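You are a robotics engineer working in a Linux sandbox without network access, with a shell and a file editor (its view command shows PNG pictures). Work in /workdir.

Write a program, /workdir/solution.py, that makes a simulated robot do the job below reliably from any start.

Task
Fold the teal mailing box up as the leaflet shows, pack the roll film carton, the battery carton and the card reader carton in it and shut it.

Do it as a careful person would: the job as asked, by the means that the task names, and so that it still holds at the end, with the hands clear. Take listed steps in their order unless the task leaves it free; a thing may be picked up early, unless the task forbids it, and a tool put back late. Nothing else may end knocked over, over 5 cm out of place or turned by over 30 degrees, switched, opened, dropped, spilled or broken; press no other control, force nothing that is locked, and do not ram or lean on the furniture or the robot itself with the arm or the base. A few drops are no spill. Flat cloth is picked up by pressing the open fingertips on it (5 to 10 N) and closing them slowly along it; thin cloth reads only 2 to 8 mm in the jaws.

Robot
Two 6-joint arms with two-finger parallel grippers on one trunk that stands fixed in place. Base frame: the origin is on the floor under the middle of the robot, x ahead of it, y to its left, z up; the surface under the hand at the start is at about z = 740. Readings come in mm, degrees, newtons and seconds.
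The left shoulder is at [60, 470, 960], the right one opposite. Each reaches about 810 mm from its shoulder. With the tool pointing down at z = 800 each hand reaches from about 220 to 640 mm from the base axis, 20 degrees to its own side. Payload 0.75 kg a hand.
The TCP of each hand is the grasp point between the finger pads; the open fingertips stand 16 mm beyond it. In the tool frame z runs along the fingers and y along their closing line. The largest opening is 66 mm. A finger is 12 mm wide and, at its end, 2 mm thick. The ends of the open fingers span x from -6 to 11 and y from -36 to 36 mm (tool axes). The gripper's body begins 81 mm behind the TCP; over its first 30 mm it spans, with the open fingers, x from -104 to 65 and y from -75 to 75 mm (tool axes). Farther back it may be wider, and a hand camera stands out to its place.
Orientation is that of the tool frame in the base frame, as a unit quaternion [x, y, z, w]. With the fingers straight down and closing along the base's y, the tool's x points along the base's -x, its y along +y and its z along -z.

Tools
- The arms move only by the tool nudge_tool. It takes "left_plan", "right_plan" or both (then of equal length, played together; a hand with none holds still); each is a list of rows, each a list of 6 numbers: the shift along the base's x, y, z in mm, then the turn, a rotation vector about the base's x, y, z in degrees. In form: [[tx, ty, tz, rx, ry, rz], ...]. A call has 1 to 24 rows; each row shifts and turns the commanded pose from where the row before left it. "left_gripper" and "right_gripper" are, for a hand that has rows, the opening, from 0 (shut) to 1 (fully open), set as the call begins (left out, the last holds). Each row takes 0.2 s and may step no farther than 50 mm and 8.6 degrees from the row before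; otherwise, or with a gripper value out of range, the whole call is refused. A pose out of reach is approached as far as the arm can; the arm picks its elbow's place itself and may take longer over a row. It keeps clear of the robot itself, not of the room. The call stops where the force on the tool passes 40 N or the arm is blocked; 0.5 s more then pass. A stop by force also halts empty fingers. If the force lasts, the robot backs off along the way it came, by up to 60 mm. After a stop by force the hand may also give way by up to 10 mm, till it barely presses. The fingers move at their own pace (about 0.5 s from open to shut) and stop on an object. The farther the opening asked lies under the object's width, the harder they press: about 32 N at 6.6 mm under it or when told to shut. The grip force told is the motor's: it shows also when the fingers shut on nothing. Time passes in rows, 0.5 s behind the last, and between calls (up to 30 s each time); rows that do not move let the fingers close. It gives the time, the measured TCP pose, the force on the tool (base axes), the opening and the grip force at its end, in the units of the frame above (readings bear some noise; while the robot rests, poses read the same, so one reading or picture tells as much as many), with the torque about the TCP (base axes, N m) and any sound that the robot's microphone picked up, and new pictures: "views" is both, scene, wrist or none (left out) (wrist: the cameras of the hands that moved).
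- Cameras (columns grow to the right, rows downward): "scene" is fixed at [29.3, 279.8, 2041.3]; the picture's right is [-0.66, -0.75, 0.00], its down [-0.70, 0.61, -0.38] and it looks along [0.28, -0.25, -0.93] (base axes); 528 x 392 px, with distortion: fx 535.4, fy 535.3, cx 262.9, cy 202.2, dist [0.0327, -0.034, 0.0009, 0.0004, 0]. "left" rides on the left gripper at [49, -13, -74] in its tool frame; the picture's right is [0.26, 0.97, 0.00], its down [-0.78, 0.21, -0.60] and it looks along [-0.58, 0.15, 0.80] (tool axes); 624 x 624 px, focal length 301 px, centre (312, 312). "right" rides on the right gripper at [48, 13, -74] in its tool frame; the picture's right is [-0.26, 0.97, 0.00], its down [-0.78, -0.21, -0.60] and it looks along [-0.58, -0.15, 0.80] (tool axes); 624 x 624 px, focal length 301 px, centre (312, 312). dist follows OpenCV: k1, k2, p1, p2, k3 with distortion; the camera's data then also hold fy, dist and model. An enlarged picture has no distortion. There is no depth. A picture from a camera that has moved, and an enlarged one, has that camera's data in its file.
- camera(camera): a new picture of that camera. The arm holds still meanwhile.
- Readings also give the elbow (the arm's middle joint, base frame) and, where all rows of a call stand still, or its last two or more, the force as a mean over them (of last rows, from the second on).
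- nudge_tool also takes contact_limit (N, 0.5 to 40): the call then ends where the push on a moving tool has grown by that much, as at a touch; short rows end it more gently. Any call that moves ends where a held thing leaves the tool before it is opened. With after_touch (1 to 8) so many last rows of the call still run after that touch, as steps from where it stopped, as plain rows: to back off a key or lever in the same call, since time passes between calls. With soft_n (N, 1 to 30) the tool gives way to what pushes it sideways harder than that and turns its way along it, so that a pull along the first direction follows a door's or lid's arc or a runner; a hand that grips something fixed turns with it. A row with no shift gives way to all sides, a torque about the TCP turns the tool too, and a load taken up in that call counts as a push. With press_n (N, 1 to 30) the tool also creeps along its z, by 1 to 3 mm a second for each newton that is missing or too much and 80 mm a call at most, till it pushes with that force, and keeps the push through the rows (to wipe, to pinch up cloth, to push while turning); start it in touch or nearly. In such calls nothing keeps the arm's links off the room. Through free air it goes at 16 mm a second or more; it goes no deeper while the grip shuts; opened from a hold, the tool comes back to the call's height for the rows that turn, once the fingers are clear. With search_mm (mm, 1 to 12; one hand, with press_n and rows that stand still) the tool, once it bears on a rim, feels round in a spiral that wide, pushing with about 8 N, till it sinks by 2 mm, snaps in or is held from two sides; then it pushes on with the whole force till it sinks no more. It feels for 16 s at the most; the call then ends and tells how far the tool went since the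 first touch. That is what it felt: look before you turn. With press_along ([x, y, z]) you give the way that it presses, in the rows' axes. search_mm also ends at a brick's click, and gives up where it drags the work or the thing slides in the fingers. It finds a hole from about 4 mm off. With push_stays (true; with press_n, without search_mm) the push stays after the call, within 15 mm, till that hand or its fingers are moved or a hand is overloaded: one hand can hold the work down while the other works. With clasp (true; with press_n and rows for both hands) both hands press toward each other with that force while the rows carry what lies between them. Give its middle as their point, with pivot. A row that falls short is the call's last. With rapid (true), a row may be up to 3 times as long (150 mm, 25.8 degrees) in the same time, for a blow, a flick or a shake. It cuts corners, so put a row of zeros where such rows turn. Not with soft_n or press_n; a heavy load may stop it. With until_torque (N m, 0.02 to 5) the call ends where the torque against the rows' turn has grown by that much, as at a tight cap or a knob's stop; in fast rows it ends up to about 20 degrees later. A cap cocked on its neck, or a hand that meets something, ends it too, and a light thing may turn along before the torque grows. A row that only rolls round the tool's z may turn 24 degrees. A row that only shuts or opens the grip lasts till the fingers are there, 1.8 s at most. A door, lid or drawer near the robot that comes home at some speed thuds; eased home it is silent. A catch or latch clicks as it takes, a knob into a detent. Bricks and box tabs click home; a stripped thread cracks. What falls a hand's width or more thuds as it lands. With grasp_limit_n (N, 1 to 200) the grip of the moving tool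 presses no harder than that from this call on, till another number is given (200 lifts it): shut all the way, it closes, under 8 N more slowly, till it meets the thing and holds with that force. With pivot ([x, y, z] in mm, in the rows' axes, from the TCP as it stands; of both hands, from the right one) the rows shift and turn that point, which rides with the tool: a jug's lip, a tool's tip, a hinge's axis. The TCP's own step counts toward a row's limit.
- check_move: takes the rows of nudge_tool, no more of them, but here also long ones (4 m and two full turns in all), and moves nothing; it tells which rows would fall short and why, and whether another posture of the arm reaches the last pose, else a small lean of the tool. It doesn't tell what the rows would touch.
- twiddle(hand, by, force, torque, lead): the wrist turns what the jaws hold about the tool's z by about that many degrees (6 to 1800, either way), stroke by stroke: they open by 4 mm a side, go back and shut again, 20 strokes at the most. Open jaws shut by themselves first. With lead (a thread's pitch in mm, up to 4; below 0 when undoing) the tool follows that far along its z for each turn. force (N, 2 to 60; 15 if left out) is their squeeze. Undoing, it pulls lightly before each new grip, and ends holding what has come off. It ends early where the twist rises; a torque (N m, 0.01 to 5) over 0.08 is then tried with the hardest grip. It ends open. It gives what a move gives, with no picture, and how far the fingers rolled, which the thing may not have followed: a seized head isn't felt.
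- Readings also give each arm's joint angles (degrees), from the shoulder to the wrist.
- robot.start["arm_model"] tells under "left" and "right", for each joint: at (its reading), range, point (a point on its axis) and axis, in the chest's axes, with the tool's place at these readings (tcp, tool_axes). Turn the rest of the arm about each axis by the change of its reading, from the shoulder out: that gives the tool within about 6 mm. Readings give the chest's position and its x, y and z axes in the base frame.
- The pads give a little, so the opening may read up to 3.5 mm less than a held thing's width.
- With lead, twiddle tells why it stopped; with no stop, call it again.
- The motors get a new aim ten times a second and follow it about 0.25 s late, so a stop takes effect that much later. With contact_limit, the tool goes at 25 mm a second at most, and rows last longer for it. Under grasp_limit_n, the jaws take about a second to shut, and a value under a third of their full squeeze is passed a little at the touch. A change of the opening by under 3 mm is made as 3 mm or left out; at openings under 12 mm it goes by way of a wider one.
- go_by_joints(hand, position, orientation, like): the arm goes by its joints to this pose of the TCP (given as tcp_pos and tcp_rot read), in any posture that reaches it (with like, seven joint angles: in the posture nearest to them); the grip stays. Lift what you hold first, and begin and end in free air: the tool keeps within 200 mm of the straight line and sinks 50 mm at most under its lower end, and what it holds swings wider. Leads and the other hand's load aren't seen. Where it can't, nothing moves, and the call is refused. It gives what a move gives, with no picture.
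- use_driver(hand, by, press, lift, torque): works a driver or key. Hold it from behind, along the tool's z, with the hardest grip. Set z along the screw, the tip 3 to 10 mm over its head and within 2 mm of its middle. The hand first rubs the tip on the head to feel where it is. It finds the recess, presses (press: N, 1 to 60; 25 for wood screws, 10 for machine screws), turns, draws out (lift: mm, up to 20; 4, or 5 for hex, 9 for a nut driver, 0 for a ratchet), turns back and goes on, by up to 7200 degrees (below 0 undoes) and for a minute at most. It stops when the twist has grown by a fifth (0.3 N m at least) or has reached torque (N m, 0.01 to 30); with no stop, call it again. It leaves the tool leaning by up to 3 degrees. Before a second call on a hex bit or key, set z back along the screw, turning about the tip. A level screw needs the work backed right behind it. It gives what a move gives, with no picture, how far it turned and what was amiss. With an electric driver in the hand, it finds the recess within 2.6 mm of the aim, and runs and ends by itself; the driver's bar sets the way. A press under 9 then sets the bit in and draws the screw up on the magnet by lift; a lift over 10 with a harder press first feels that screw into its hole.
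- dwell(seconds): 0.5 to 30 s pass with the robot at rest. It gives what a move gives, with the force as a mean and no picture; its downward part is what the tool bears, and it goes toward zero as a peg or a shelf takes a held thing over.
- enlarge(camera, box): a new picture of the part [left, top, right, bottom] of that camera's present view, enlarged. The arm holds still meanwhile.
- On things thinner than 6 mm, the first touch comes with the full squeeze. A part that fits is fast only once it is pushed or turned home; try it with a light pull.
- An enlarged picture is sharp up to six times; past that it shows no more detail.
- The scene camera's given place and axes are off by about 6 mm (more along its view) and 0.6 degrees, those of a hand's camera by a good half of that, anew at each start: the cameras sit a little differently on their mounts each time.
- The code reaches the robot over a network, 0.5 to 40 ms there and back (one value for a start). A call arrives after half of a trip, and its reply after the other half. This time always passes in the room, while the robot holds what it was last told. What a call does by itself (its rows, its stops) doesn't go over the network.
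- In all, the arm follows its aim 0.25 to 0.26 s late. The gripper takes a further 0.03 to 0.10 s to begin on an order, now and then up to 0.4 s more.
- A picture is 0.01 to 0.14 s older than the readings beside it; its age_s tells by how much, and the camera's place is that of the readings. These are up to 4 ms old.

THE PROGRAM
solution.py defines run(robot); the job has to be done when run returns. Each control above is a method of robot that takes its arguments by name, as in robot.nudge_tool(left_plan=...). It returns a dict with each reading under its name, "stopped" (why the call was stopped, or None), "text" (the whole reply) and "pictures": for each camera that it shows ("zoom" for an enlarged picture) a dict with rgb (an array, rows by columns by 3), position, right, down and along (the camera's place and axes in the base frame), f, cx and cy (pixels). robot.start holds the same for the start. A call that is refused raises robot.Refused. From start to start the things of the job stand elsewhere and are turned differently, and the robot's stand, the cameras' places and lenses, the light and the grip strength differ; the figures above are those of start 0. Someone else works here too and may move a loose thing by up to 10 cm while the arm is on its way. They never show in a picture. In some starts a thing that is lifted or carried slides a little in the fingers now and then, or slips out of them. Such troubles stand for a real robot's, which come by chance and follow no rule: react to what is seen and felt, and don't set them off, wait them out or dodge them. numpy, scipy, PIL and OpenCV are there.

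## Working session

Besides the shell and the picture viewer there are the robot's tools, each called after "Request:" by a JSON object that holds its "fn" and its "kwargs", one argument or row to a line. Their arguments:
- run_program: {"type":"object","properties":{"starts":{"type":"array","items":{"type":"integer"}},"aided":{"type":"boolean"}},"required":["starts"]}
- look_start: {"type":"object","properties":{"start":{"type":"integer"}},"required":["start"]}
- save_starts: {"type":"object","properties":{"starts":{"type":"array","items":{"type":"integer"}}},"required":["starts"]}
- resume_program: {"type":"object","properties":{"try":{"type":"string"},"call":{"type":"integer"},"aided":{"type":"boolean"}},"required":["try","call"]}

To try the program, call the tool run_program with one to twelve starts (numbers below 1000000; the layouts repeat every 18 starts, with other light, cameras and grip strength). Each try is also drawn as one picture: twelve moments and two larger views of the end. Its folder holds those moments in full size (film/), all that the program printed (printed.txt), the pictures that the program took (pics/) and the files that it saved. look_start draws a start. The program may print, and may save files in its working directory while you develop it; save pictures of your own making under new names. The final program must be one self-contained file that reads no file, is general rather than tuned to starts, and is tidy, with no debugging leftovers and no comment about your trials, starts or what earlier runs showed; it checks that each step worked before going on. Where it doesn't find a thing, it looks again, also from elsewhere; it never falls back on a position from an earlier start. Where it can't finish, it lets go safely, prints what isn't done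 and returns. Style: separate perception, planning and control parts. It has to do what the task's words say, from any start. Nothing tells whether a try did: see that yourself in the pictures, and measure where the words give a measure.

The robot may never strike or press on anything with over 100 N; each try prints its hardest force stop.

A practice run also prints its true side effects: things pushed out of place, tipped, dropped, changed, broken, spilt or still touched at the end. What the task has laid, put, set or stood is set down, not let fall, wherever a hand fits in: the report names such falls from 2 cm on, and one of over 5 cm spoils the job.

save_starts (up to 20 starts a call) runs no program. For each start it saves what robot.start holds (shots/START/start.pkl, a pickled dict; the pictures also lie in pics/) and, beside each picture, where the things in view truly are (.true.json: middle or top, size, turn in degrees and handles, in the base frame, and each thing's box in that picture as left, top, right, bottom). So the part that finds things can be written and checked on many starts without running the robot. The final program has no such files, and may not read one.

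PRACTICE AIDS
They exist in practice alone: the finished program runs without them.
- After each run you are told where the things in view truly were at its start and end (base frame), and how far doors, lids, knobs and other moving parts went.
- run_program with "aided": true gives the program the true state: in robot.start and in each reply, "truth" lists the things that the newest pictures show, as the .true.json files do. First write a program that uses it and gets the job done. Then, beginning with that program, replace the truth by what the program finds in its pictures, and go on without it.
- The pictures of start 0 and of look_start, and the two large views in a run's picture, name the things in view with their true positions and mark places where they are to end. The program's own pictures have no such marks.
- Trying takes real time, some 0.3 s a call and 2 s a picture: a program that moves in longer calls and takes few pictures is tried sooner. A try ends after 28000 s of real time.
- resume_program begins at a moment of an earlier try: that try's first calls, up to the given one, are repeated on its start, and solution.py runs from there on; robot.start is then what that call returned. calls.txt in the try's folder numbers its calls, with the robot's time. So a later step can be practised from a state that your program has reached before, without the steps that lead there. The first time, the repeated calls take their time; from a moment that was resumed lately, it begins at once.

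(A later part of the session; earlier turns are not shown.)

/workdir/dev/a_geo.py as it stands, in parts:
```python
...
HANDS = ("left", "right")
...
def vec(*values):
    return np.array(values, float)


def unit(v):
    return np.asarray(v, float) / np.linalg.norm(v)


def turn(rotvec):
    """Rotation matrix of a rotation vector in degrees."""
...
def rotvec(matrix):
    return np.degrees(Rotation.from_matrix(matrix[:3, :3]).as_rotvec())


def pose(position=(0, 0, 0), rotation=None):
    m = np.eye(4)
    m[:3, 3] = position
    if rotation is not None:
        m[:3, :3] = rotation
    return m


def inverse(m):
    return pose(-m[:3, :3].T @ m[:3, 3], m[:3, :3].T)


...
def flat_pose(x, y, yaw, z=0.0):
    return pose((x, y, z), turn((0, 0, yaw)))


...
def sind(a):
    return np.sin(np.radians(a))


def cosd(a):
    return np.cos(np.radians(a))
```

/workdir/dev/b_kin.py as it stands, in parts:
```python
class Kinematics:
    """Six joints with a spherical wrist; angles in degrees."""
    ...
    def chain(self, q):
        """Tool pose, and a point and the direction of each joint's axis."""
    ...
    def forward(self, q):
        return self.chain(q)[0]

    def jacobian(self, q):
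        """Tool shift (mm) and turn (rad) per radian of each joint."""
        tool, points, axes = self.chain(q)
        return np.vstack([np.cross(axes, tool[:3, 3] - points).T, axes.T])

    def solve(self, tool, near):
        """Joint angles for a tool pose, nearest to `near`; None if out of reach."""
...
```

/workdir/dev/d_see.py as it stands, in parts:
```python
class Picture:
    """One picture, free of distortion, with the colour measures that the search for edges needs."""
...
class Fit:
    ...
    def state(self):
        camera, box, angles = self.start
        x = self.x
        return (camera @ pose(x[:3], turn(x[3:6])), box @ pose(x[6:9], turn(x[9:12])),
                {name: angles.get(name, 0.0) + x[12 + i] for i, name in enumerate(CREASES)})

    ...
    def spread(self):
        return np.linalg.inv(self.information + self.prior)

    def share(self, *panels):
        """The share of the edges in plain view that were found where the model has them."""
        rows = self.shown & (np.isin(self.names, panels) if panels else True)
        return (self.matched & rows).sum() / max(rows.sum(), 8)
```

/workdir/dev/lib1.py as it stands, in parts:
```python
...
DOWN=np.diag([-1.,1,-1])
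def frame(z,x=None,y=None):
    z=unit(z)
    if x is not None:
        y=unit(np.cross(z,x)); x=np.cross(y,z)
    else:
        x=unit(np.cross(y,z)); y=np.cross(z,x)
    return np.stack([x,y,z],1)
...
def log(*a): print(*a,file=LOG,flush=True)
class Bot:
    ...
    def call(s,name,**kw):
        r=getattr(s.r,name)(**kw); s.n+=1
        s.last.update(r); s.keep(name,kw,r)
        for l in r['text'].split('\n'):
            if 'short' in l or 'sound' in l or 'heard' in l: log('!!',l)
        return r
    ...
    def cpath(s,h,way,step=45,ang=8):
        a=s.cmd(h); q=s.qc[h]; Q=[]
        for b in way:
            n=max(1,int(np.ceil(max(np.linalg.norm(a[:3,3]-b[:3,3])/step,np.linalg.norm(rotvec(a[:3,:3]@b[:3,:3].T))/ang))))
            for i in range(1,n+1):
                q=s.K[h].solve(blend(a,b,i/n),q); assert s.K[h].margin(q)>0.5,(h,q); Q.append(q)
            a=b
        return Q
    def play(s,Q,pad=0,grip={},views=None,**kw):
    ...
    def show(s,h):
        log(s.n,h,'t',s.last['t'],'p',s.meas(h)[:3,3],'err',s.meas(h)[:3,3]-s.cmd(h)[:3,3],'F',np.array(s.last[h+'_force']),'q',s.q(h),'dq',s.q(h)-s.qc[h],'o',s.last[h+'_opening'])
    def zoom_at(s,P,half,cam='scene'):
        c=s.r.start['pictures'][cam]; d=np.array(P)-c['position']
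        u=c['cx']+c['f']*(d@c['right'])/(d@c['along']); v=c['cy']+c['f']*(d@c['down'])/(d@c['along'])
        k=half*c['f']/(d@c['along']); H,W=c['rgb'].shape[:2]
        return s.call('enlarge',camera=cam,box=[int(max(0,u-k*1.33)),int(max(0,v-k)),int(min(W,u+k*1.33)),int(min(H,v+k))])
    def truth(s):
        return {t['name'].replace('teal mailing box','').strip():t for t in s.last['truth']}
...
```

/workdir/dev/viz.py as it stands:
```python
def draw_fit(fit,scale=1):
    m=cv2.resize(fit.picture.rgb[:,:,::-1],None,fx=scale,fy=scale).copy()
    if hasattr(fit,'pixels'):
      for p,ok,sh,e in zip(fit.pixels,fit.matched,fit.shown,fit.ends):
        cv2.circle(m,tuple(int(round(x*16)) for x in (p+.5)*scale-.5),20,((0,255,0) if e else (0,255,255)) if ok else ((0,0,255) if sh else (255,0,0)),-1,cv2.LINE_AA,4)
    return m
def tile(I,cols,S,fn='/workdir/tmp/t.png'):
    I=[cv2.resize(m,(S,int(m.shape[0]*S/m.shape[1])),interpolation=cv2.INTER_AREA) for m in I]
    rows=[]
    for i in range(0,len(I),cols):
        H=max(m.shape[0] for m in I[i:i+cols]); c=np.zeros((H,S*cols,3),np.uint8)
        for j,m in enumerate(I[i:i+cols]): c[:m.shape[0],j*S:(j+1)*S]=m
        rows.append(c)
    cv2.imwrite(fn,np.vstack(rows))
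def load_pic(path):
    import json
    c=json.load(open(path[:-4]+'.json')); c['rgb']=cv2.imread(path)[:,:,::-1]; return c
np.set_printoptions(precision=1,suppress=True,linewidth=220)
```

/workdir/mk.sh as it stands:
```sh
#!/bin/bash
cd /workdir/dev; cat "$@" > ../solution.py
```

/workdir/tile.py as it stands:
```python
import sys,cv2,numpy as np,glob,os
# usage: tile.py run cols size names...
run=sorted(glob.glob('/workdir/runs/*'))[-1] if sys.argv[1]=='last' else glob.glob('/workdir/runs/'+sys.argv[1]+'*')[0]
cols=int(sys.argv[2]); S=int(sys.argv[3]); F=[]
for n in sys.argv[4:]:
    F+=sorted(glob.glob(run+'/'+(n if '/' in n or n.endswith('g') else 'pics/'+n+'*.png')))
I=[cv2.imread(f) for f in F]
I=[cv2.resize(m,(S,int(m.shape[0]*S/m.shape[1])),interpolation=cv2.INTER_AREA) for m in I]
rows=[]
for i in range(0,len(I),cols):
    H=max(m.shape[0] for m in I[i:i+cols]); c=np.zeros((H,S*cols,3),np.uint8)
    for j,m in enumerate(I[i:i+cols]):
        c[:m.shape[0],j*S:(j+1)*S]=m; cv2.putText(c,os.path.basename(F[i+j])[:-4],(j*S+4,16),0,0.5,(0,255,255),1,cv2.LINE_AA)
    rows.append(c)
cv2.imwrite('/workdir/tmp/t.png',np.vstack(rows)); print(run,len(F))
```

```bash
cd /workdir; cat > dev/off.py <<'EOF'
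exec(''.join(open('/workdir/dev/'+f).read() for f in ['a_geo.py','b_kin.py','c_model.py','d_see.py','viz.py']))
import glob,time,pickle,sys
def loadlog(run):
    L=pickle.load(open(glob.glob('/workdir/runs/'+run+'*/log.pkl')[-1],'rb')); return L
def pic(p):
    p=dict(p); p['rgb']=cv2.imdecode(p['rgb'],1); return Picture(p)
def meas(r,h): return pose(r[h+'_tcp_pos'],Rotation.from_quat(r[h+'_tcp_rot']).as_matrix())
def joints(r,h):
    q=np.delete(r[h+'_joint angles'],2); s=Kinematics(h).solve(meas(r,h),q)
    return s if s is not None and abs(s-q).max()<0.5 else q
def torque(r,h):
    J=Kinematics(h).jacobian(joints(r,h)); J[:3]/=1000
    return J.T@np.r_[r.get(h+'_mean force',r[h+'_force']),r[h+'_torque']]
EOF
cat > tmp/a2.py <<'EOF'
exec(open('dev/off.py').read())
np.set_printoptions(precision=2)
for run in ['004_start3','004_start5']:
  L=loadlog(run)
  for h in HANDS:
    K=Kinematics(h); rows=[]
    for i,(n,k,r,qc) in enumerate(L[:58]):
        if n=='nudge_tool' and h+'_plan' in k and 'views' in k and abs(joints(r,h)[4])>25:
            rows.append((joints(r,h),qc[h],torque(r,h),np.sign(qc[h]-L[i-1][3][h])))
    from scipy.optimize import least_squares
    def res(x):
        o=[]
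        for q,qc,t,s in rows:
            M=K.forward(qc); M=pose(M[:3,3]+x[:3],M[:3,:3]@turn(x[3:6])); d=q-K.solve(M,qc)
            o.append(d-t*x[6:12])
        return np.array(o)
    s=least_squares(lambda x:res(x).ravel(),np.zeros(12),loss='soft_l1',f_scale=.3)
    print(run,h,s.x[:6],'deg/Nm',s.x[6:],'res',res(s.x).std(0))
    D=res(np.r_[s.x[:6],np.zeros(6)]); S=np.array([r[3] for r in rows]);T=np.array([r[2] for r in rows])
    print('  dq*sign',(D*S).mean(0),(D*S).std(0),'mean',D.mean(0),' tau*sign',(T*S).mean(0),(T*S).std(0))
    if run=='004_start3' and h=='right':
        for d,t,s_,r in zip(D,T,S,rows): print(d*s_,t*s_,s_[1:3],r[0][1:3])
EOF
python3 tmp/a2.py;  python3 tile.py 004_start5 3 520 087 088 091 093 094 096
```

```text
004_start3 left [-0.32  0.28 11.82  1.15 -0.87  0.07] deg/Nm [ 0.02  0.08  0.12  0.06 -0.07  2.35] res [0.12 0.99 0.24 0.27 0.2  0.2 ]
  dq*sign [-0.11 -0.62 -0.33 -0.2  -0.24 -0.18] [0.05 1.3  0.43 0.19 0.24 0.14] mean [ 0.02  1.06  0.33 -0.01  0.22 -0.02]  tau*sign [-0.11  0.11 -2.92 -0.03  1.77 -0.03] [0.65 1.29 1.2  0.21 1.36 0.04]
004_start3 right [ 1.2   1.67  2.8  -0.37 -0.84 -0.04] deg/Nm [ 0.07  0.37  0.14  0.22 -0.02  4.9 ] res [0.14 1.04 0.28 0.22 0.31 0.26]
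  dq*sign [-0.13 -0.75 -0.42 -0.13 -0.17 -0.27] [0.08 1.29 0.48 0.18 0.29 0.2 ] mean [-0.05  1.16  0.42  0.01  0.11 -0.02]  tau*sign [-0.1   0.26 -2.97 -0.01  0.8  -0.03] [0.58 1.15 1.03 0.25 1.99 0.03]
[-0.18  0.47 -0.44 -0.21 -0.76 -0.51] [-0.3   0.79 -3.37  0.1  -2.35 -0.05] [ 1. -1.] [38.32 77.89]
[-0.15 -2.09 -0.06 -0.39  0.   -0.21] [ 0.72 -0.17 -2.94  0.31 -2.37  0.01] [-1.  1.] [22.15 94.5 ]
[-0.12  0.29 -0.79 -0.22 -0.37 -0.22] [ 0.85  0.01 -2.68 -0.5  -1.76 -0.09] [ 1. -1.] [39.5  85.21]
[-0.24  0.35 -0.59 -0.32  0.17 -0.2 ] [-0.11  1.17 -3.79 -0.07  2.24 -0.05] [ 1. -1.] [40.66 78.41]
[-0.08 -2.47 -0.18 -0.07  0.16 -0.13] [-0.11 -0.12 -3.03  0.07 -2.51 -0.03] [-1.  1.] [31.46 80.71]
[-0.03  0.28  0.01  0.12 -0.61 -0.49] [ 0.02 -1.93 -1.8   0.22  0.26 -0.07] [1. 1.] [34.   95.76]
[-0.16  0.39 -0.54 -0.21  0.08 -0.06] [-0.52  1.11 -3.66 -0.18  2.23 -0.04] [ 1. -1.] [36.45 79.11]
[ 0.06 -2.18  0.07  0.08 -0.11 -0.62] [ 0.52 -0.04 -3.17  0.25  1.9  -0.09] [-1.  1.] [21.39 98.29]
[-0.16  0.29 -0.77 -0.1  -0.06 -0.24] [-0.17  1.06 -3.64  0.07  2.08 -0.04] [ 1. -1.] [31.28 87.33]
[-0.11  0.46 -0.7  -0.08 -0.26  0.03] [-1.4   0.98 -3.54 -0.43  2.4   0.  ] [ 1. -1.] [47.09 66.26]
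[-0.05 -2.05 -0.29  0.15 -0.44 -0.41] [-0.24  0.06 -3.1   0.06  1.9  -0.02] [-1.  1.] [ 13.31 110.  ]
[-0.1   0.24 -0.83 -0.35 -0.22  0.14] [-1.49  0.19 -2.46 -0.59  1.81 -0.02] [ 1. -1.] [45.9  78.63]
[-0.12 -2.46  0.64  0.21 -0.15 -0.51] [-0.36 -1.98  0.54  0.16 -0.56 -0.04] [-1.  1.] [40.28 77.57]
[-0.29 -2.12  0.16 -0.32 -0.05 -0.5 ] [ 0.12  0.01 -3.2   0.17  1.85  0.03] [-1.  1.] [29.36 99.5 ]
[-0.24 -2.13 -0.62 -0.03 -0.1  -0.39] [-0.13 -2.11 -1.27 -0.17 -0.33 -0.05] [-1. -1.] [22.42 97.22]
[-0.21  0.83 -0.17 -0.3   0.22 -0.13] [-0.44  2.18 -3.45 -0.02  3.44 -0.05] [ 1. -1.] [58.4 24.2]
[ 0.02 -2.08 -0.18 -0.25 -0.56 -0.18] [ 0.63 -0.27 -2.7   0.34  1.45  0.04] [-1.  1.] [ 18.07 113.05]
[-0.14  0.4  -0.62  0.09  0.11 -0.3 ] [-0.29  1.21 -3.71 -0.01  2.14 -0.03] [ 1. -1.] [31.54 79.6 ]
[-0.13 -2.43 -0.14 -0.17 -0.14 -0.14] [ 0.08  0.09 -3.42  0.13  2.57 -0.05] [-1.  1.] [24.45 85.23]
[-0.21  0.11 -1.37 -0.35  0.09 -0.47] [ 0.02  1.25 -3.74  0.07 -2.64  0.01] [ 1. -1.] [38.89 73.6 ]
[-0.08  0.22 -1.46 -0.1  -0.68 -0.08] [ 0.45  2.01 -4.22 -0.16  3.03 -0.01] [ 1. -1.] [55.47 51.48]
004_start5 left [-1.39  0.9  12.11  1.08 -0.82  0.18] deg/Nm [ 0.12  0.83  0.13  0.14 -0.11  2.71] res [0.18 1.06 0.14 0.21 0.22 0.26]
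  dq*sign [-0.15 -0.78 -0.34 -0.12 -0.21 -0.16] [0.12 1.43 0.2  0.18 0.19 0.24] mean [-0.07  1.33  0.16  0.08  0.    0.02]  tau*sign [-0.12 -0.1  -2.62  0.03  1.13 -0.02] [0.44 1.04 0.68 0.22 1.17 0.03]
004_start5 right [-0.7   0.23  2.89 -0.6  -0.71 -0.16] deg/Nm [-0.01  0.09  0.12 -0.01 -0.01  1.24] res [0.15 1.16 0.31 0.28 0.32 0.21]
  dq*sign [-0.12 -0.84 -0.38 -0.17 -0.17 -0.12] [0.09 1.3  0.46 0.23 0.37 0.19] mean [-0.03  1.08  0.37  0.06  0.24  0.02]  tau*sign [-0.05  0.77 -3.29 -0.03  1.32 -0.02] [0.99 1.07 0.92 0.21 2.51 0.03]
/workdir/runs/004_start5 6
```

View /workdir/tmp/t.png

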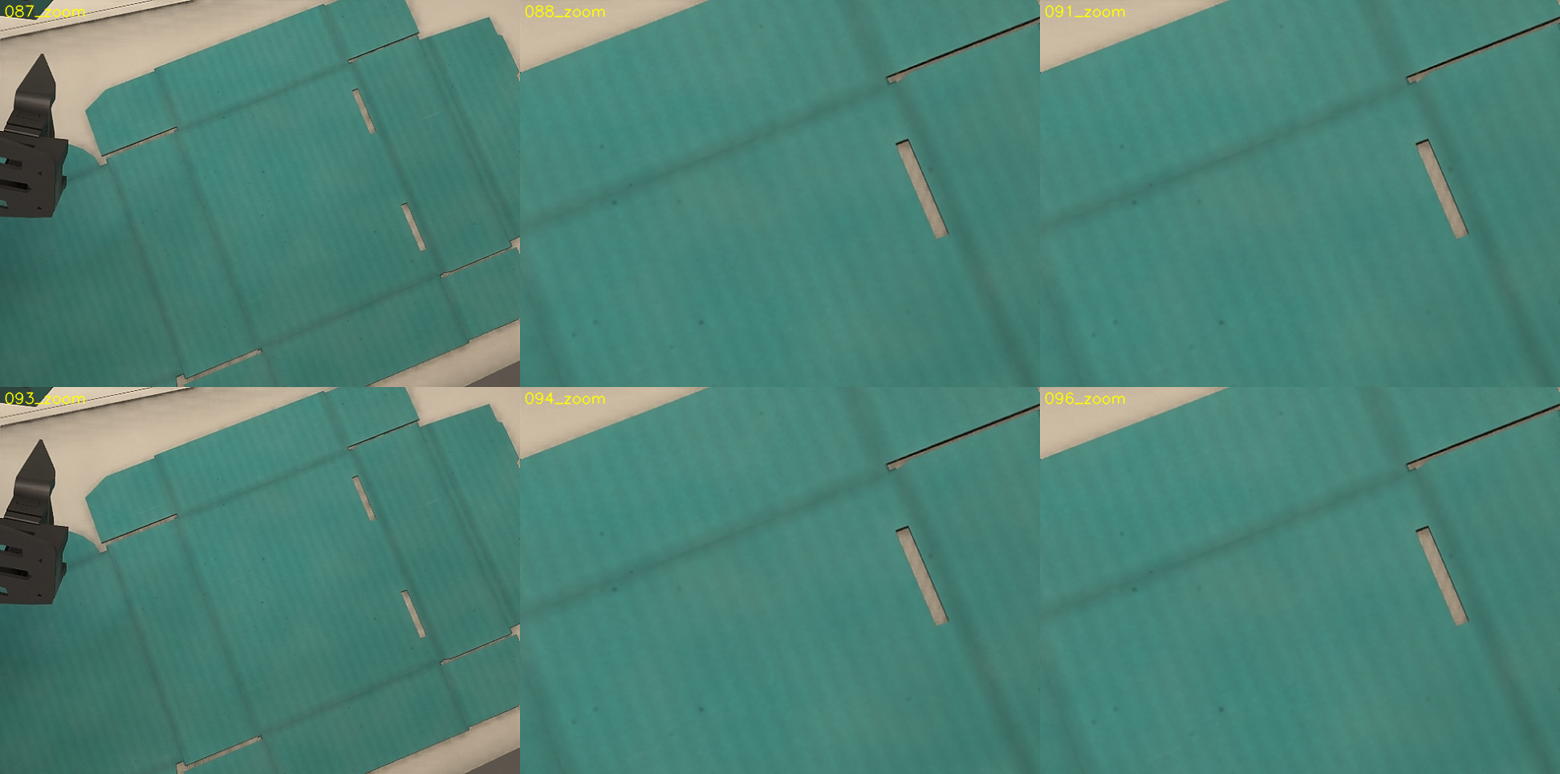

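```bash
cd /workdir; cat > tmp/a3.py <<'EOF'
exec(open('dev/off.py').read())
from scipy.optimize import least_squares
np.set_printoptions(precision=2)
import os
if not os.path.exists('tmp/cal.pkl'):
  out={}
  for run,box in [('004_start3',flat_pose(429,-24,9.8,740)),('004_start5',flat_pose(352,77,-2.4,740))]:
    L=loadlog(run)
    for h in HANDS:
        rows=[];corr=np.eye(4)
        for i,(n,k,r,qc) in enumerate(L[:58]):
            if n=='nudge_tool' and h in r.get('pictures',{}):
                P=pic(r['pictures'][h])
                f=Fit(P,P.told_pose@corr,box,{},np.diag(np.r_[[10]*3,[4]*3,[0]*20]**2)).run((40,30,16,8,4) if not rows else (20,10,5,4))
                if f.share()>.75:
                    corr=inverse(P.told_pose)@f.state()[0]
                    rows.append(dict(q=joints(r,h),cam=f.state()[0],told=P.told_pose,tool=meas(r,h),cov=f.spread()[:6,:6],s=np.sign(qc[h]-L[i-1][3][h]),qc=qc[h]))
                else: print('bad',run,h,i,f.share())
        out[run,h]=rows
  pickle.dump(out,open('tmp/cal.pkl','wb'))
out=pickle.load(open('tmp/cal.pkl','rb'))
def grav(K,q):
    T,P,A=K.chain(q); pts=[(P[1]+P[2])/2,(P[2]+P[3])/2,P[3]+(T[:3,3]-P[3])*.45+T[:3,0]*-12]; ms=[.8,.55,.75]; first=[2,3,6]
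    t=np.zeros(6)
    for p,m,n in zip(pts,ms,first):
        for j in range(n): t[j]+=np.cross(p-P[j],[0,0,-9.81*m])@A[j]/1000
    return t
for (run,h),rows in out.items():
    K=Kinematics(h)
    mount=np.mean([inverse(r['tool'])@r['told'] for r in rows],0); mount[:3,:3]=Rotation.from_matrix(mount[:3,:3]).as_matrix()
    def res(x,raw=False):
        o=[]
        for r in rows:
            g=grav(K,r['q']); q=r['q']+x[:6]+x[15:21]*g+x[21:27]*r['s']+x[27:33]*np.tanh(g/0.03)+x[35:41]*sind(r['q'])+x[41:47]*cosd(r['q'])
            M=pose([390,50,740])@pose([x[12],x[13],0],turn([x[33],x[34],x[14]]))@pose([-390,-50,-740])@K.forward(q)@mount@pose(x[6:9],turn(x[9:12]))
            D=inverse(r['cam'])@M; d=np.r_[D[:3,3],rotvec(D)]
            o.append(d if raw else np.linalg.cholesky(np.linalg.inv(r['cov']*.1+np.diag([.2,.2,.2,.06,.06,.06])**2)).T@d)
        return np.array(o)
    print(run,h,len(rows),'mount',mount[:3,3],(mount[:3,:3].T*1e4).ravel().round().tolist())
    for name,sg in [('off',[0,0,0,0]),('grav',[2,0,0,0]),('grav+dir',[2,1,0,0]),('grav+gsign',[2,0,1,0]),('all',[2,1,1,0]),('sin',[2,1,1,2])]:
        sig=np.r_[[3]*6,[3]*3,[.5]*3,2,2,.5,[sg[0]]*6,[sg[1]]*6,[sg[2]]*6,0,0,[sg[3]]*12]; m=sig>0
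        def full(y): x=np.zeros(47); x[m]=y; return x
        s=least_squares(lambda y:np.r_[res(full(y)).ravel(),y/sig[m]],np.zeros(m.sum())); x=full(s.x)
        print('  ',name,round(s.cost),res(x,1).std(0))
        if name=='all': print('      off',x[:6],'cam',x[6:12],'base',x[12:15],'\n      grav',x[15:21],'dir',x[21:27],'gs',x[27:33])
EOF
python3 tmp/a3.py
```

```text
bad 004_start5 right 35 0.10676156583629894
bad 004_start5 right 47 0.1388888888888889
004_start3 left 22 mount [ 48.78 -12.84 -72.73] [2562.0, 9666.0, -4.0, -7766.0, 2056.0, -5955.0, -5756.0, 1529.0, 8033.0]
   off 89 [0.33 0.6  0.26 0.11 0.09 0.06]
   grav 86 [0.33 0.58 0.26 0.11 0.09 0.05]
   grav+dir 86 [0.34 0.58 0.26 0.1  0.09 0.05]
   grav+gsign 85 [0.32 0.58 0.26 0.11 0.09 0.06]
   all 84 [0.33 0.58 0.26 0.1  0.09 0.05]
      off [-0.9  -0.43  0.45  2.62 -0.    1.84] cam [-0.78  1.82 -4.57 -0.24 -0.3  -0.26] base [-0.17  0.87 -0.21] 
      grav [ 0.    0.01 -0.11  0.17  0.2  -0.54] dir [-0.01  0.   -0.01 -0.01 -0.01  0.  ] gs [ 0.   -0.05  0.05 -0.01 -0.05  0.07]
   sin 67 [0.29 0.49 0.23 0.1  0.07 0.05]
004_start3 right 21 mount [ 48.94  12.79 -73.2 ] [-2561.0, 9667.0, -17.0, -7752.0, -2064.0, -5971.0, -5775.0, -1516.0, 8022.0]
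   off 77 [0.29 0.33 0.31 0.1  0.07 0.06]
   grav 76 [0.3  0.33 0.31 0.1  0.07 0.06]
   grav+dir 71 [0.29 0.29 0.31 0.1  0.07 0.05]
   grav+gsign 74 [0.29 0.33 0.3  0.1  0.07 0.05]
   all 68 [0.29 0.28 0.31 0.1  0.07 0.05]
      off [-0.3   0.24 -0.29  0.94  0.06 -0.11] cam [-0.88  3.5  -4.12 -0.01 -0.27 -0.17] base [-1.34 -1.68 -0.16] 
      grav [ 0.   -0.   -0.04 -0.21 -0.26  1.32] dir [ 0.02  0.01  0.    0.03  0.01 -0.01] gs [-0.    0.03 -0.03  0.02  0.04 -0.12]
   sin 51 [0.25 0.31 0.21 0.1  0.06 0.04]
004_start5 left 22 mount [ 48.63 -13.01 -72.99] [2563.0, 9666.0, 2.0, -7760.0, 2059.0, -5962.0, -5763.0, 1527.0, 8029.0]
   off 80 [0.46 0.48 0.33 0.11 0.08 0.08]
   grav 71 [0.45 0.45 0.32 0.11 0.09 0.06]
   grav+dir 69 [0.44 0.45 0.33 0.11 0.09 0.07]
   grav+gsign 68 [0.43 0.44 0.33 0.11 0.09 0.06]
   all 66 [0.42 0.44 0.34 0.11 0.09 0.06]
      off [ 0.42 -0.23  0.43 -1.24 -0.65 -3.12] cam [-0.63  3.5  -1.1  -0.05  0.14  0.23] base [ 0.12 -0.58  0.15] 
      grav [ 0.    0.02 -0.05  0.08 -0.4  -0.03] dir [ 0.01  0.   -0.    0.01  0.01 -0.01] gs [ 0.   -0.03  0.05  0.    0.05  0.11]
   sin 50 [0.37 0.45 0.33 0.1  0.09 0.05]
004_start5 right 19 mount [ 48.74  12.65 -73.37] [-2562.0, 9666.0, -8.0, -7759.0, -2061.0, -5962.0, -5765.0, -1521.0, 8028.0]
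   off 80 [0.41 0.37 0.31 0.07 0.07 0.07]
   grav 70 [0.39 0.28 0.24 0.08 0.07 0.06]
   grav+dir 68 [0.39 0.28 0.24 0.08 0.07 0.06]
   grav+gsign 68 [0.38 0.28 0.25 0.08 0.07 0.06]
   all 66 [0.39 0.28 0.25 0.08 0.07 0.05]
      off [-0.48 -0.48  0.54  3.05 -2.12  2.63] cam [-0.98 -1.   -2.68  0.17  0.01  0.13] base [-4.66 -6.02 -0.45] 
      grav [-0.    0.06 -0.29 -0.24  0.26  1.5 ] dir [ 0.    0.    0.   -0.02  0.01  0.02] gs [-0.   -0.05  0.06  0.05  0.01 -0.03]
   sin 59 [0.36 0.28 0.2  0.07 0.07 0.06]
```

```bash
cd /workdir
cat > dev/e3.py <<'EOF'
def gbj(b,h,q):
    M=b.K[h].forward(q)
    r=b.call('go_by_joints',hand=h,position=M[:3,3].tolist(),orientation=Rotation.from_matrix(M[:3,:3]).as_quat().tolist(),like=np.insert(q,2,0).tolist())
    b.qc[h]=q.copy(); b.show(h); return r
def main(b):
    T=b.truth(); c=np.array(T['']['centre']); a=T['']['yaw']
    for P,tilt in (([300,330,850],0),([380,170,830],0),([380,90,830],40)):
        q0={h:b.K[h].solve(pose(np.array(P)*[1,-b.K[h].sign,1]+([0,-80,30] if h=='right' else [0,0,0]),turn([tilt*b.K[h].sign,0,0])@DOWN),b.qc[h]) for h in HANDS}
        for h in HANDS: r=gbj(b,h,q0[h])
        for s in [0]+[1]*7+[-1]*14+[1]*9+[-4,-4,-4,4,4,4,-1,0]:
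            b.play({h:[b.qc[h]+s*0.3*np.ones(6)] for h in HANDS})
    log(r['text'])
    h='left';K=b.K[h]
    gbj(b,'right',b.K['right'].solve(pose([280,-450,1020],DOWN),b.qc['right']))
    gbj(b,h,K.solve(pose([350,100,800],DOWN),b.qc[h]))
    b.play({h:b.cpath(h,[pose([350,100,775],DOWN)])},grip={h:0},pad=3)
    log('press')
    for z in list(range(770,735,-3)): b.play({h:b.cpath(h,[pose([350,100,z],DOWN)])},pad=2)
    log('slide')
    for x in range(350,290,-6): b.play({h:b.cpath(h,[pose([x,100,z+3],DOWN)])},pad=2)
    b.call('camera',camera='scene'); log(b.truth()[''])
    for y in range(100,40,-6): b.play({h:b.cpath(h,[pose([x,y,z+3],DOWN)])},pad=2)
    b.call('camera',camera='scene'); log(b.truth()[''])
    b.play({h:b.cpath(h,[pose([x,y,850],DOWN)])},pad=2)
    p=vec(350,60,1000); e=unit(b.r.start['pictures']['scene']['position']-p)
    z=unit(np.cross(e,[1,0,0])); z*=-np.sign(z[1])
    for R in (frame(z,x=-e),frame(z,y=e)):
        q=K.solve(pose(p,R),b.qc[h]); log(q)
        gbj(b,h,q); b.play({h:[q]},pad=4,grip={h:1}); b.zoom_at(p-z*70,110); b.zoom_at(p-z*20,50)
        b.play({h:[q]},pad=4,grip={h:0}); b.zoom_at(p-z*20,50)
EOF
./mk.sh a_geo.py b_kin.py lib1.py e3.py
```

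```text
(no output)
```

Request:
{"fn": "run_program", "kwargs": {
  "starts": [5],
  "aided": true
}}

```text
start 5: the program ran to its end; ended at 161 s after 173 calls; force stops 0; side effects: none; picture: runs/005_start5/film.png
truly, at the start (base frame, mm): teal mailing box middle [352.0, 77.0, 741.0], turned -2.0 degrees; roll film carton middle [536.0, -252.0, 762.0], turned 82.0 degrees; teal mailing box inside top [352.0, 79.0, 743.0], turned -2.0 degrees; battery carton middle [453.0, -230.0, 759.0], turned 73.0 degrees; card reader carton middle [369.0, -217.0, 758.0], turned 81.0 degrees; teal mailing box front wall middle [348.0, -21.0, 741.0], turned to -0.0 degrees (shut 90.0, open 0.0); teal mailing box wall top middle [347.0, -51.0, 741.0], turned to -0.0 degrees (shut 90.0, open 0.0); teal mailing box left side middle [239.0, 82.0, 741.0], turned to -0.0 degrees (shut 90.0, open 0.0); teal mailing box right side middle [465.0, 73.0, 741.0], turned to -0.0 degrees (shut 90.0, open 0.0); teal mailing box back wall middle [356.0, 176.0, 741.0], turned to -0.0 degrees (shut 90.0, open 0.0); teal mailing box inner wall middle [345.0, -80.0, 741.0], turned to -0.0 degrees (shut 90.0, open 0.0); teal mailing box left front ear middle [235.0, -15.0, 741.0], turned to -0.0 degrees (shut 90.0, open 0.0); teal mailing box right front ear middle [461.0, -25.0, 741.0], turned to -0.0 degrees (shut 90.0, open 0.0); teal mailing box left back ear middle [243.0, 180.0, 741.0], turned to 0.0 degrees (shut 90.0, open 0.0); teal mailing box right back ear middle [469.0, 170.0, 741.0], turned to 0.0 degrees (shut 90.0, open 0.0); mail order leaflet middle [633.0, 101.0, 873.0], turned -103.0 degrees
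truly, at the end (base frame, mm): teal mailing box middle [308.0, 23.0, 741.0], turned -4.0 degrees; roll film carton middle [539.0, -258.0, 762.0], turned 87.0 degrees; teal mailing box inside top [308.0, 25.0, 743.0], turned -4.0 degrees; battery carton middle [456.0, -244.0, 759.0], turned 78.0 degrees; card reader carton middle [371.0, -237.0, 758.0], turned 85.0 degrees; teal mailing box back wall middle [315.0, 121.0, 742.0], turned to 0.0 degrees (shut 90.0, open 0.0); teal mailing box right side middle [421.0, 15.0, 742.0], turned to 0.3 degrees (shut 90.0, open 0.0); teal mailing box right back ear middle [427.0, 112.0, 742.0], turned to 0.2 degrees (shut 90.0, open 0.0); teal mailing box front wall middle [301.0, -75.0, 742.0], turned to 0.0 degrees (shut 90.0, open 0.0); teal mailing box left side middle [195.0, 31.0, 742.0], turned to 0.2 degrees (shut 90.0, open 0.0); teal mailing box left back ear middle [202.0, 128.0, 742.0], turned to 0.4 degrees (shut 90.0, open 0.0); teal mailing box right front ear middle [414.0, -82.0, 742.0], turned to -0.0 degrees (shut 90.0, open 0.0); teal mailing box lid middle [321.0, 214.0, 742.0], turned to -0.0 degrees (shut 90.0, open 0.0); teal mailing box wall top middle [299.0, -105.0, 742.0], turned to 0.6 degrees (shut 90.0, open 0.0); teal mailing box right lid wing middle [423.0, 210.0, 742.0], turned to -0.0 degrees (shut 90.0, open 0.0); teal mailing box inner wall middle [297.0, -134.0, 742.0], turned to 0.6 degrees (shut 90.0, open 0.0)
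truly, parts that move: teal mailing box front wall turns from 90 (shut) to 0 (open) degrees: -0 at the start, -0 to 0.7 on the way, 0 at the end; teal mailing box wall top turns from 90 (shut) to 0 (open) degrees: -0 at the start, -0 to 0.6 on the way, 0.6 at the end; teal mailing box left side turns from 90 (shut) to 0 (open) degrees: -0 at the start, -0 to 0.2 on the way, 0.2 at the end; teal mailing box right side turns from 90 (shut) to 0 (open) degrees: -0 at the start, -0 to 0.3 on the way, 0.3 at the end; teal mailing box back wall turns from 90 (shut) to 0 (open) degrees: -0 at the start, -0 to 0.2 on the way, 0 at the end; teal mailing box inner wall turns from 90 (shut) to 0 (open) degrees: -0 at the start, -0 to 0.6 on the way, 0.6 at the end; teal mailing box left front ear turns from 90 (shut) to 0 (open) degrees: -0 at the start, -0 to 0.4 on the way, 0.4 at the end; teal mailing box right front ear turns from 90 (shut) to 0 (open) degrees: -0 at the start, -0 to -0 on the way, -0 at the end
```

```bash
cd /workdir; d=$(ls -d runs/*|tail -1); grep -E '!!|STOP' $d/log.txt; grep left $d/log.txt | head -122| awk '{print $1}' >/dev/null; sed -n '/press/,$p' $d/log.txt | sed 's/ q \[[^]]*\]//; s/left t [0-9.]*//; s/ o .*//' | cut -c1-150
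cat > tmp/a4.py <<'EOF'
exec(open('dev/off.py').read())
L=loadlog('005')
np.set_printoptions(precision=2)
for h,rng in (('left',range(2,42)),('left',range(84,124)),):
  print(h,joints(L[rng[0]][2],h))
  for i in rng:
    n,k,r,qc=L[i]; print(i,round(qc[h][0]-L[rng[0]][3][h][0],1),joints(r,h)-qc[h],r[h+'_force'])
EOF
python3 tmp/a4.py; python3 tile.py last 3 520 '*zoom'
```

```text
press
127  p [348.5 102.5 767.2] err [-1.5  2.5 -2.8] F [-0.6  1.8  2.8] dq [-0.1  0.3  0.1  0.2  0.3 -0.1]
128  p [348.3 102.9 763.6] err [-1.7  2.9 -3.4] F [-1.8  1.3  3.7] dq [-0.1  0.4  0.1  0.2  0.4 -0.2]
129  p [348.1 102.5 761.4] err [-1.9  2.5 -2.6] F [-0.3  1.2  3. ] dq [-0.1  0.2  0.2  0.2  0.3 -0.1]
130  p [348.2 102.4 759.7] err [-1.8  2.4 -1.3] F [-2.5  3.6  9.2] dq [-0.1  0.1  0.2  0.2  0.5 -0.1]
131  p [348.6 101.9 759.7] err [-1.4  1.9  1.7] F [-3.3  3.9 14. ] dq [-0.1 -0.3  0.2  0.3  0.6 -0.2]
132  p [349.4 101.2 759.9] err [-0.6  1.2  4.9] F [-4.8  6.8 16.4] dq [-0.  -0.6  0.1  0.1  0.9 -0.1]
133  p [349.8 100.8 759.8] err [-0.2  0.8  7.8] F [-8.  10.3 20.4] dq [-0.1 -1.   0.   0.1  1.2 -0.2]
134  p [350.4  99.9 759.6] err [ 0.4 -0.1 10.6] F [-6.1  7.8 23.2] dq [-0.1 -1.4  0.2  0.1  0.9 -0.2]
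135  p [351.3  99.1 759.7] err [ 1.3 -0.9 13.7] F [-7.5  9.3 26.9] dq [-0.1 -1.7  0.   0.   1.2 -0.2]
136  p [351.9  98.1 759.9] err [ 1.9 -1.9 16.9] F [-7.4 10.2 30.2] dq [-0.  -2.1  0.1 -0.   1.3 -0.1]
137  p [352.3  97.4 759.6] err [ 2.3 -2.6 19.6] F [-8.8 13.  32.3] dq [-0.  -2.4  0.1  0.1  1.3 -0.2]
138  p [353.   96.5 759.7] err [ 3.  -3.5 22.7] F [-8.9 12.4 35.4] dq [-0.  -2.8  0.2  0.   1.4 -0.1]
slide
139  p [353.1  96.4 759.7] err [ 3.1 -3.6 19.7] F [-7.8 11.3 33. ] dq [-0.1 -2.5  0.2  0.1  0.9 -0.2]
140  p [353.   96.4 759.7] err [ 9.  -3.6 19.7] F [ 1.6  2.6 34.9] dq [-0.5 -2.1 -0.7 -0.3  1.2 -0.5]
141  p [352.8  96.6 759.8] err [14.8 -3.4 19.8] F [ 8.  -0.6 29.9] dq [-1.  -2.  -0.9 -0.6  0.5 -0.6]
142  p [352.5  96.8 760. ] err [20.5 -3.2 20. ] F [13.7 -4.  25.7] dq [-1.5 -1.9 -1.2 -0.9  0.2 -0.6]
143  p [349.8  96.5 760.2] err [23.8 -3.5 20.2] F [17.3 -4.7 24. ] dq [-1.8 -1.8 -1.4 -1.1 -0.1 -0.3]
144  p [343.1  95.9 760. ] err [23.1 -4.1 20. ] F [16.4 -5.9 25.6] dq [-1.7 -1.8 -1.4 -0.9 -0.1 -0.3]
145  p [336.6  95.4 760. ] err [22.6 -4.6 20. ] F [15.8 -5.  24.9] dq [-1.7 -1.8 -1.4 -1.  -0.1 -0.1]
146  p [330.3  95.  760.1] err [22.3 -5.  20.1] F [15.8 -5.5 24.7] dq [-1.7 -1.8 -1.4 -0.9  0.  -0.2]
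147  p [324.6  94.5 760.3] err [22.6 -5.5 20.3] F [16.6 -6.4 24.8] dq [-1.7 -2.  -1.3 -1.  -0.3 -0.1]
148  p [318.7  94.2 760.1] err [22.7 -5.8 20.1] F [15.8 -6.4 25.3] dq [-1.8 -1.9 -1.4 -0.9 -0.2 -0.2]
{'name': 'teal mailing box', 'centre': [324.0, 68.0, 741.0], 'size': [173.0, 143.0, 3.0], 'yaw': -2.0, 'tilt': 0, 'foot_top_z': [740.0, 743.0]}
150  p [318.5  94.2 760.1] err [22.5 -5.8 20.1] F [16.1 -5.4 25.3] dq [-1.7 -1.9 -1.3 -0.9 -0.2 -0.2]
151  p [315.1  92.5 760.1] err [19.1 -1.5 20.1] F [ 4.4 10.6 23. ] dq [-1.6 -2.5 -0.1 -1.  -0.4 -0.1]
152  p [313.   89.2 760.2] err [17.   1.2 20.2] F [ 0.5 16.9 27.7] dq [-1.6 -2.6  0.1 -0.9  0.1 -0.3]
153  p [310.7  82.8 760.1] err [14.7  0.8 20.1] F [-3.2 18.4 29.6] dq [-1.3 -2.6  0.1 -0.9  0.4 -0.3]
154  p [309.4  77.  760.1] err [13.4  1.  20.1] F [-3.1 18.4 28.9] dq [-1.2 -2.6  0.2 -0.8  0.5 -0.2]
155  p [308.9  70.8 760.2] err [12.9  0.8 20.2] F [-3.3 19.4 29.1] dq [-1.2 -2.6  0.2 -0.7  0.6 -0.4]
156  p [308.8  66.7 760.2] err [12.8  2.7 20.2] F [-5.1 21.4 29.7] dq [-1.3 -2.7  0.5 -0.7  0.7 -0.5]
157  p [308.3  59.5 760. ] err [12.3  1.5 20. ] F [-4.1 20.9 29.6] dq [-1.2 -2.6  0.4 -0.7  0.6 -0.5]
158  p [308.2  54.3 760. ] err [12.2  2.3 20. ] F [-5.6 21.9 28.6] dq [-1.2 -2.6  0.5 -0.7  0.6 -0.6]
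159  p [308.1  46.9 760.2] err [12.1  0.9 20.2] F [-5.5 21.6 28.5] dq [-1.1 -2.5  0.2 -0.5  0.7 -0.7]
{'name': 'teal mailing box', 'centre': [313.0, 21.0, 741.0], 'size': [173.0, 143.0, 3.0], 'yaw': -4.0, 'tilt': 0, 'foot_top_z': [740.0, 743.0]}
161  p [292.4  54.7 825.6] err [ -3.6   8.7 -24.4] F [ 0.5  1.4 -5.8] dq [-0.1  2.5  0.8 -0.2 -0.2 -0. ]
[ 36.1  22.9 118.5 -56.9 -73.6  13.8]
162  p [351.   57.8 980.7] err [  1.   -2.2 -19.3] F [ 6.9 -6.3 -5.7] dq [ 0.2  2.2 -0.2 -0.1  0.5  0.2]
163  p [350.8  57.8 980.8] err [  0.8  -2.2 -19.2] F [-1.  -0.1  0.3] dq [ 0.2  2.3 -0.2 -0.2  0.4  0.3]
166  p [350.9  57.7 981. ] err [  0.9  -2.3 -19. ] F [-1.2  1.5  1. ] dq [ 0.2  2.2 -0.2 -0.   0.5  0.2]
[ 36.1  22.9 118.5 -56.9 -73.6 -76.2]
168  p [350.   58.3 981.2] err [  0.   -1.7 -18.8] F [ 4.1 -2.7 -5.5] dq [ 0.1  2.2 -0.1 -0.4  0.2  0.5]
169  p [350.1  58.2 981.4] err [  0.1  -1.8 -18.6] F [ 0.   0.9 -1.2] dq [ 0.1  2.2 -0.1 -0.3  0.3  0.4]
172  p [350.1  58.2 981.4] err [  0.1  -1.8 -18.6] F [-1.9  1.2  0.8] dq [ 0.1  2.2 -0.1 -0.3  0.3  0.4]
left [ 30.31   2.22 133.53   0.22  45.88  30.04]
2 0.0 [ 0.05  1.53 -0.07  0.22  0.18 -0.22] [5.5, -5.3, -1.3]
3 0.0 [ 0.06  1.45 -0.08  0.22  0.26 -0.21] [5.4, -4.3, -2.2]
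4 0.3 [-0.11  1.17  0.02 -0.18 -0.14  0.14] [6.5, -2.9, -1.1]
5 0.6 [-0.18  0.9   0.14  0.02 -0.31 -0.17] [4.8, -2.0, -0.6]
6 0.9 [-0.11  0.54  0.06 -0.14 -0.41 -0.19] [3.7, -1.5, 0.1]
7 1.2 [-0.37  0.27 -0.05  0.15 -0.24 -0.29] [2.2, -1.2, 1.2]
8 1.5 [-0.35  0.03 -0.18 -0.2  -0.22 -0.24] [1.6, 0.7, 2.5]
9 1.8 [-0.19 -0.13  0.07 -0.21 -0.51 -0.29] [0.4, 1.1, 2.9]
10 2.1 [ 0.07 -0.07  0.07 -0.44 -0.39 -0.09] [1.0, 0.2, 4.0]
11 1.8 [ 0.32  0.27  0.38 -0.08  0.12  0.58] [-3.8, 1.5, 1.1]
12 1.5 [ 0.35  0.51  0.61 -0.11  0.26  0.27] [-4.1, 2.3, 0.4]
13 1.2 [ 0.37  0.83  0.49 -0.08  0.25  0.37] [-3.8, 0.8, -0.9]
14 0.9 [ 0.34  1.09  0.57 -0.09  0.27  0.68] [-1.2, -0.1, -3.9]
15 0.6 [ 0.13  1.38  0.51 -0.02  0.35 -0.06] [0.2, 0.1, -4.9]
16 0.3 [ 0.41  1.52  0.56 -0.08  0.4   0.37] [-0.6, -0.9, -5.9]
17 0.0 [ 0.36  1.59  0.64 -0.07 -0.06  0.52] [1.8, -2.3, -4.2]
18 -0.3 [ 0.37  1.63  0.63 -0.13  0.15  0.79] [-0.3, -0.4, -5.0]
19 -0.6 [ 0.1   1.67  0.49  0.14  0.22 -0.03] [1.1, -1.1, -4.5]
20 -0.9 [0.15 1.7  0.55 0.02 0.27 0.43] [0.6, -0.4, -4.7]
21 -1.2 [0.2  1.51 0.73 0.11 0.21 0.28] [0.7, -1.6, -4.2]
22 -1.5 [ 0.2   1.68  0.61  0.25  0.35 -0.07] [0.7, -1.8, -4.2]
23 -1.8 [ 0.01  1.73  0.58  0.4   0.51 -0.15] [-0.3, -1.2, -4.5]
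24 -2.1 [-0.08  1.7   0.63  0.48  0.3  -0.44] [0.3, -0.8, -6.2]
25 -1.8 [-0.16  1.43  0.33 -0.01 -0.22 -0.27] [3.1, -1.7, -3.3]
26 -1.5 [ 0.11  1.12 -0.01 -0.44 -0.29  0.44] [2.9, -1.0, -1.6]
27 -1.2 [-0.19  0.84 -0.17 -0.04 -0.1  -0.13] [4.5, -2.1, -0.3]
28 -0.9 [ 0.08  0.49  0.1  -0.44 -0.5   0.45] [2.0, -0.3, 1.0]
29 -0.6 [-0.21  0.18  0.14  0.01 -0.66  0.09] [2.0, -0.9, 1.5]
30 -0.3 [-0.06  0.04 -0.04 -0.3  -0.3   0.13] [-0.2, 1.0, 2.0]
31 0.0 [ 0.09  0.01 -0.01 -0.24 -0.3   0.03] [1.0, -1.2, 3.5]
32 0.3 [-0.11 -0.02 -0.02 -0.25 -0.35 -0.14] [0.2, 0.3, 3.2]
33 0.6 [ 0.01 -0.11  0.05 -0.46 -0.46  0.25] [0.8, -0.2, 2.9]
34 -0.6 [ 0.19  1.07  0.61 -0.1   0.41  0.22] [-1.5, -0.4, -2.5]
35 -1.8 [ 0.16  1.62  0.67 -0.05  0.43  0.2 ] [0.4, -1.9, -6.2]
36 -3.0 [0.11 1.46 0.83 0.39 0.33 0.08] [0.2, -1.0, -5.3]
37 -1.8 [-0.16  0.26 -0.11 -0.35 -0.29 -0.05] [1.0, -0.5, 1.6]
38 -0.6 [-0.14 -0.02 -0.23 -0.26  0.03 -0.12] [1.8, 0.0, 2.5]
39 0.6 [-0.05 -0.26 -0.03 -0.19 -0.35  0.  ] [1.6, 0.5, 2.1]
40 0.3 [0.26 0.12 0.44 0.   0.01 0.51] [-2.6, -0.3, 1.5]
41 0.3 [0.25 0.13 0.42 0.   0.02 0.5 ] [-2.9, 0.5, 1.6]
left [ 38.27  28.74 106.71  62.73  34.83 -12.03]
84 0.0 [ 0.09  0.3   0.08 -0.07  0.21  0.25] [0.0, 0.7, 3.8]
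85 0.0 [ 0.1   0.31  0.08 -0.12  0.19  0.28] [-0.5, 0.4, 3.2]
86 0.3 [-0.18  0.32 -0.09 -0.14 -0.07 -0.23] [0.4, 0.6, 2.7]
87 0.6 [-0.3   0.39 -0.21 -0.12 -0.1  -0.08] [0.1, -0.4, 2.9]
88 0.9 [-0.15  0.31 -0.09 -0.29 -0.41  0.48] [0.2, 0.1, 2.1]
89 1.2 [-0.14  0.2  -0.13 -0.21 -0.33  0.05] [1.3, -0.9, 3.3]
90 1.5 [-0.2   0.18 -0.19 -0.49 -0.06 -0.11] [0.9, -0.6, 3.1]
91 1.8 [-0.18  0.2   0.02 -0.03 -0.27 -0.37] [1.0, 0.1, 2.2]
92 2.1 [-0.11  0.12  0.18 -0.12 -0.4  -0.27] [1.3, -0.4, 2.4]
93 1.8 [ 0.26  0.39  0.59 -0.14 -0.2   0.21] [-3.2, 2.8, 2.7]
94 1.5 [ 0.28  0.72  0.56 -0.33  0.17  0.4 ] [-5.3, 3.6, 2.8]
95 1.2 [ 0.26  1.    0.71 -0.12  0.03  0.24] [-4.0, 2.5, 0.3]
96 0.9 [ 0.13  1.37  0.18 -0.81  0.5   0.53] [-2.7, 1.6, -0.3]
97 0.6 [ 0.09  1.59  0.61  0.06 -0.16  0.02] [0.7, -0.9, -3.6]
98 0.3 [ 0.08  1.91  0.75  0.35  0.16 -0.17] [-2.4, 1.1, -4.3]
99 0.0 [ 0.12  2.21  0.57 -0.56  0.44  0.33] [-0.4, 0.4, -5.6]
100 -0.3 [ 0.1   2.26  0.66 -0.23  0.28  0.14] [1.1, -1.2, -5.5]
101 -0.6 [0.13 2.27 0.66 0.   0.26 0.17] [-0.1, 0.2, -5.4]
102 -0.9 [ 0.19  2.29  0.66 -0.3   0.43  0.26] [1.0, -1.3, -4.9]
103 -1.2 [ 0.13  2.36  0.78  0.42  0.27 -0.21] [1.0, -0.5, -5.4]
104 -1.5 [ 0.05  2.41  0.54 -0.29  0.47  0.28] [1.2, -1.0, -5.2]
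105 -1.8 [ 0.2   2.41  0.64 -0.28  0.17  0.24] [0.1, -1.3, -5.0]
106 -2.1 [ 0.23  2.45  0.6  -0.09  0.35  0.49] [-0.1, -0.5, -4.5]
107 -1.8 [-0.08  2.16  0.15 -0.6   0.2   0.21] [1.9, -1.4, -4.3]
108 -1.5 [-0.15  1.81 -0.04 -0.15 -0.2  -0.21] [6.0, -4.7, -3.4]
109 -1.2 [-0.26  1.51 -0.05 -0.05 -0.29 -0.41] [4.4, -3.5, -1.5]
110 -0.9 [-0.13  1.16  0.22 -0.07 -0.45 -0.13] [1.5, -1.6, -1.4]
111 -0.6 [-0.05  0.9   0.17  0.14 -0.3  -0.17] [0.4, -0.5, 0.5]
112 -0.3 [-0.07  0.53  0.25 -0.03 -0.56 -0.26] [3.0, -1.4, 2.0]
113 0.0 [-0.28  0.34  0.    0.06 -0.25 -0.15] [1.2, -1.1, 2.3]
114 0.3 [-0.26  0.36 -0.11 -0.16  0.04 -0.14] [0.4, 0.0, 1.5]
115 0.6 [-0.18  0.28  0.05  0.18 -0.41 -0.5 ] [2.1, -1.4, 2.5]
116 -0.6 [ 0.11  1.5   0.37 -0.39  0.45  0.48] [-0.4, 0.6, -1.1]
117 -1.8 [ 0.12  2.25  1.11  0.45 -0.05 -0.51] [0.0, -0.1, -4.7]
118 -3.0 [0.12 2.45 0.67 0.02 0.43 0.12] [-0.8, -1.2, -4.7]
119 -1.8 [-0.18  1.21  0.01 -0.33 -0.35 -0.29] [4.1, -3.2, -1.4]
120 -0.6 [-0.07  0.22 -0.15 -0.5  -0.31  0.03] [0.1, 0.3, 2.7]
121 0.6 [-0.05  0.03  0.14 -0.12 -0.59  0.01] [0.6, -0.2, 3.3]
122 0.3 [ 0.15  0.44  0.42 -0.53 -0.07  0.62] [-7.6, 3.9, 1.4]
123 0.3 [ 0.17  0.44  0.42 -0.51 -0.14  0.47] [-5.7, 4.0, 2.3]
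/workdir/runs/005_start5 6
```

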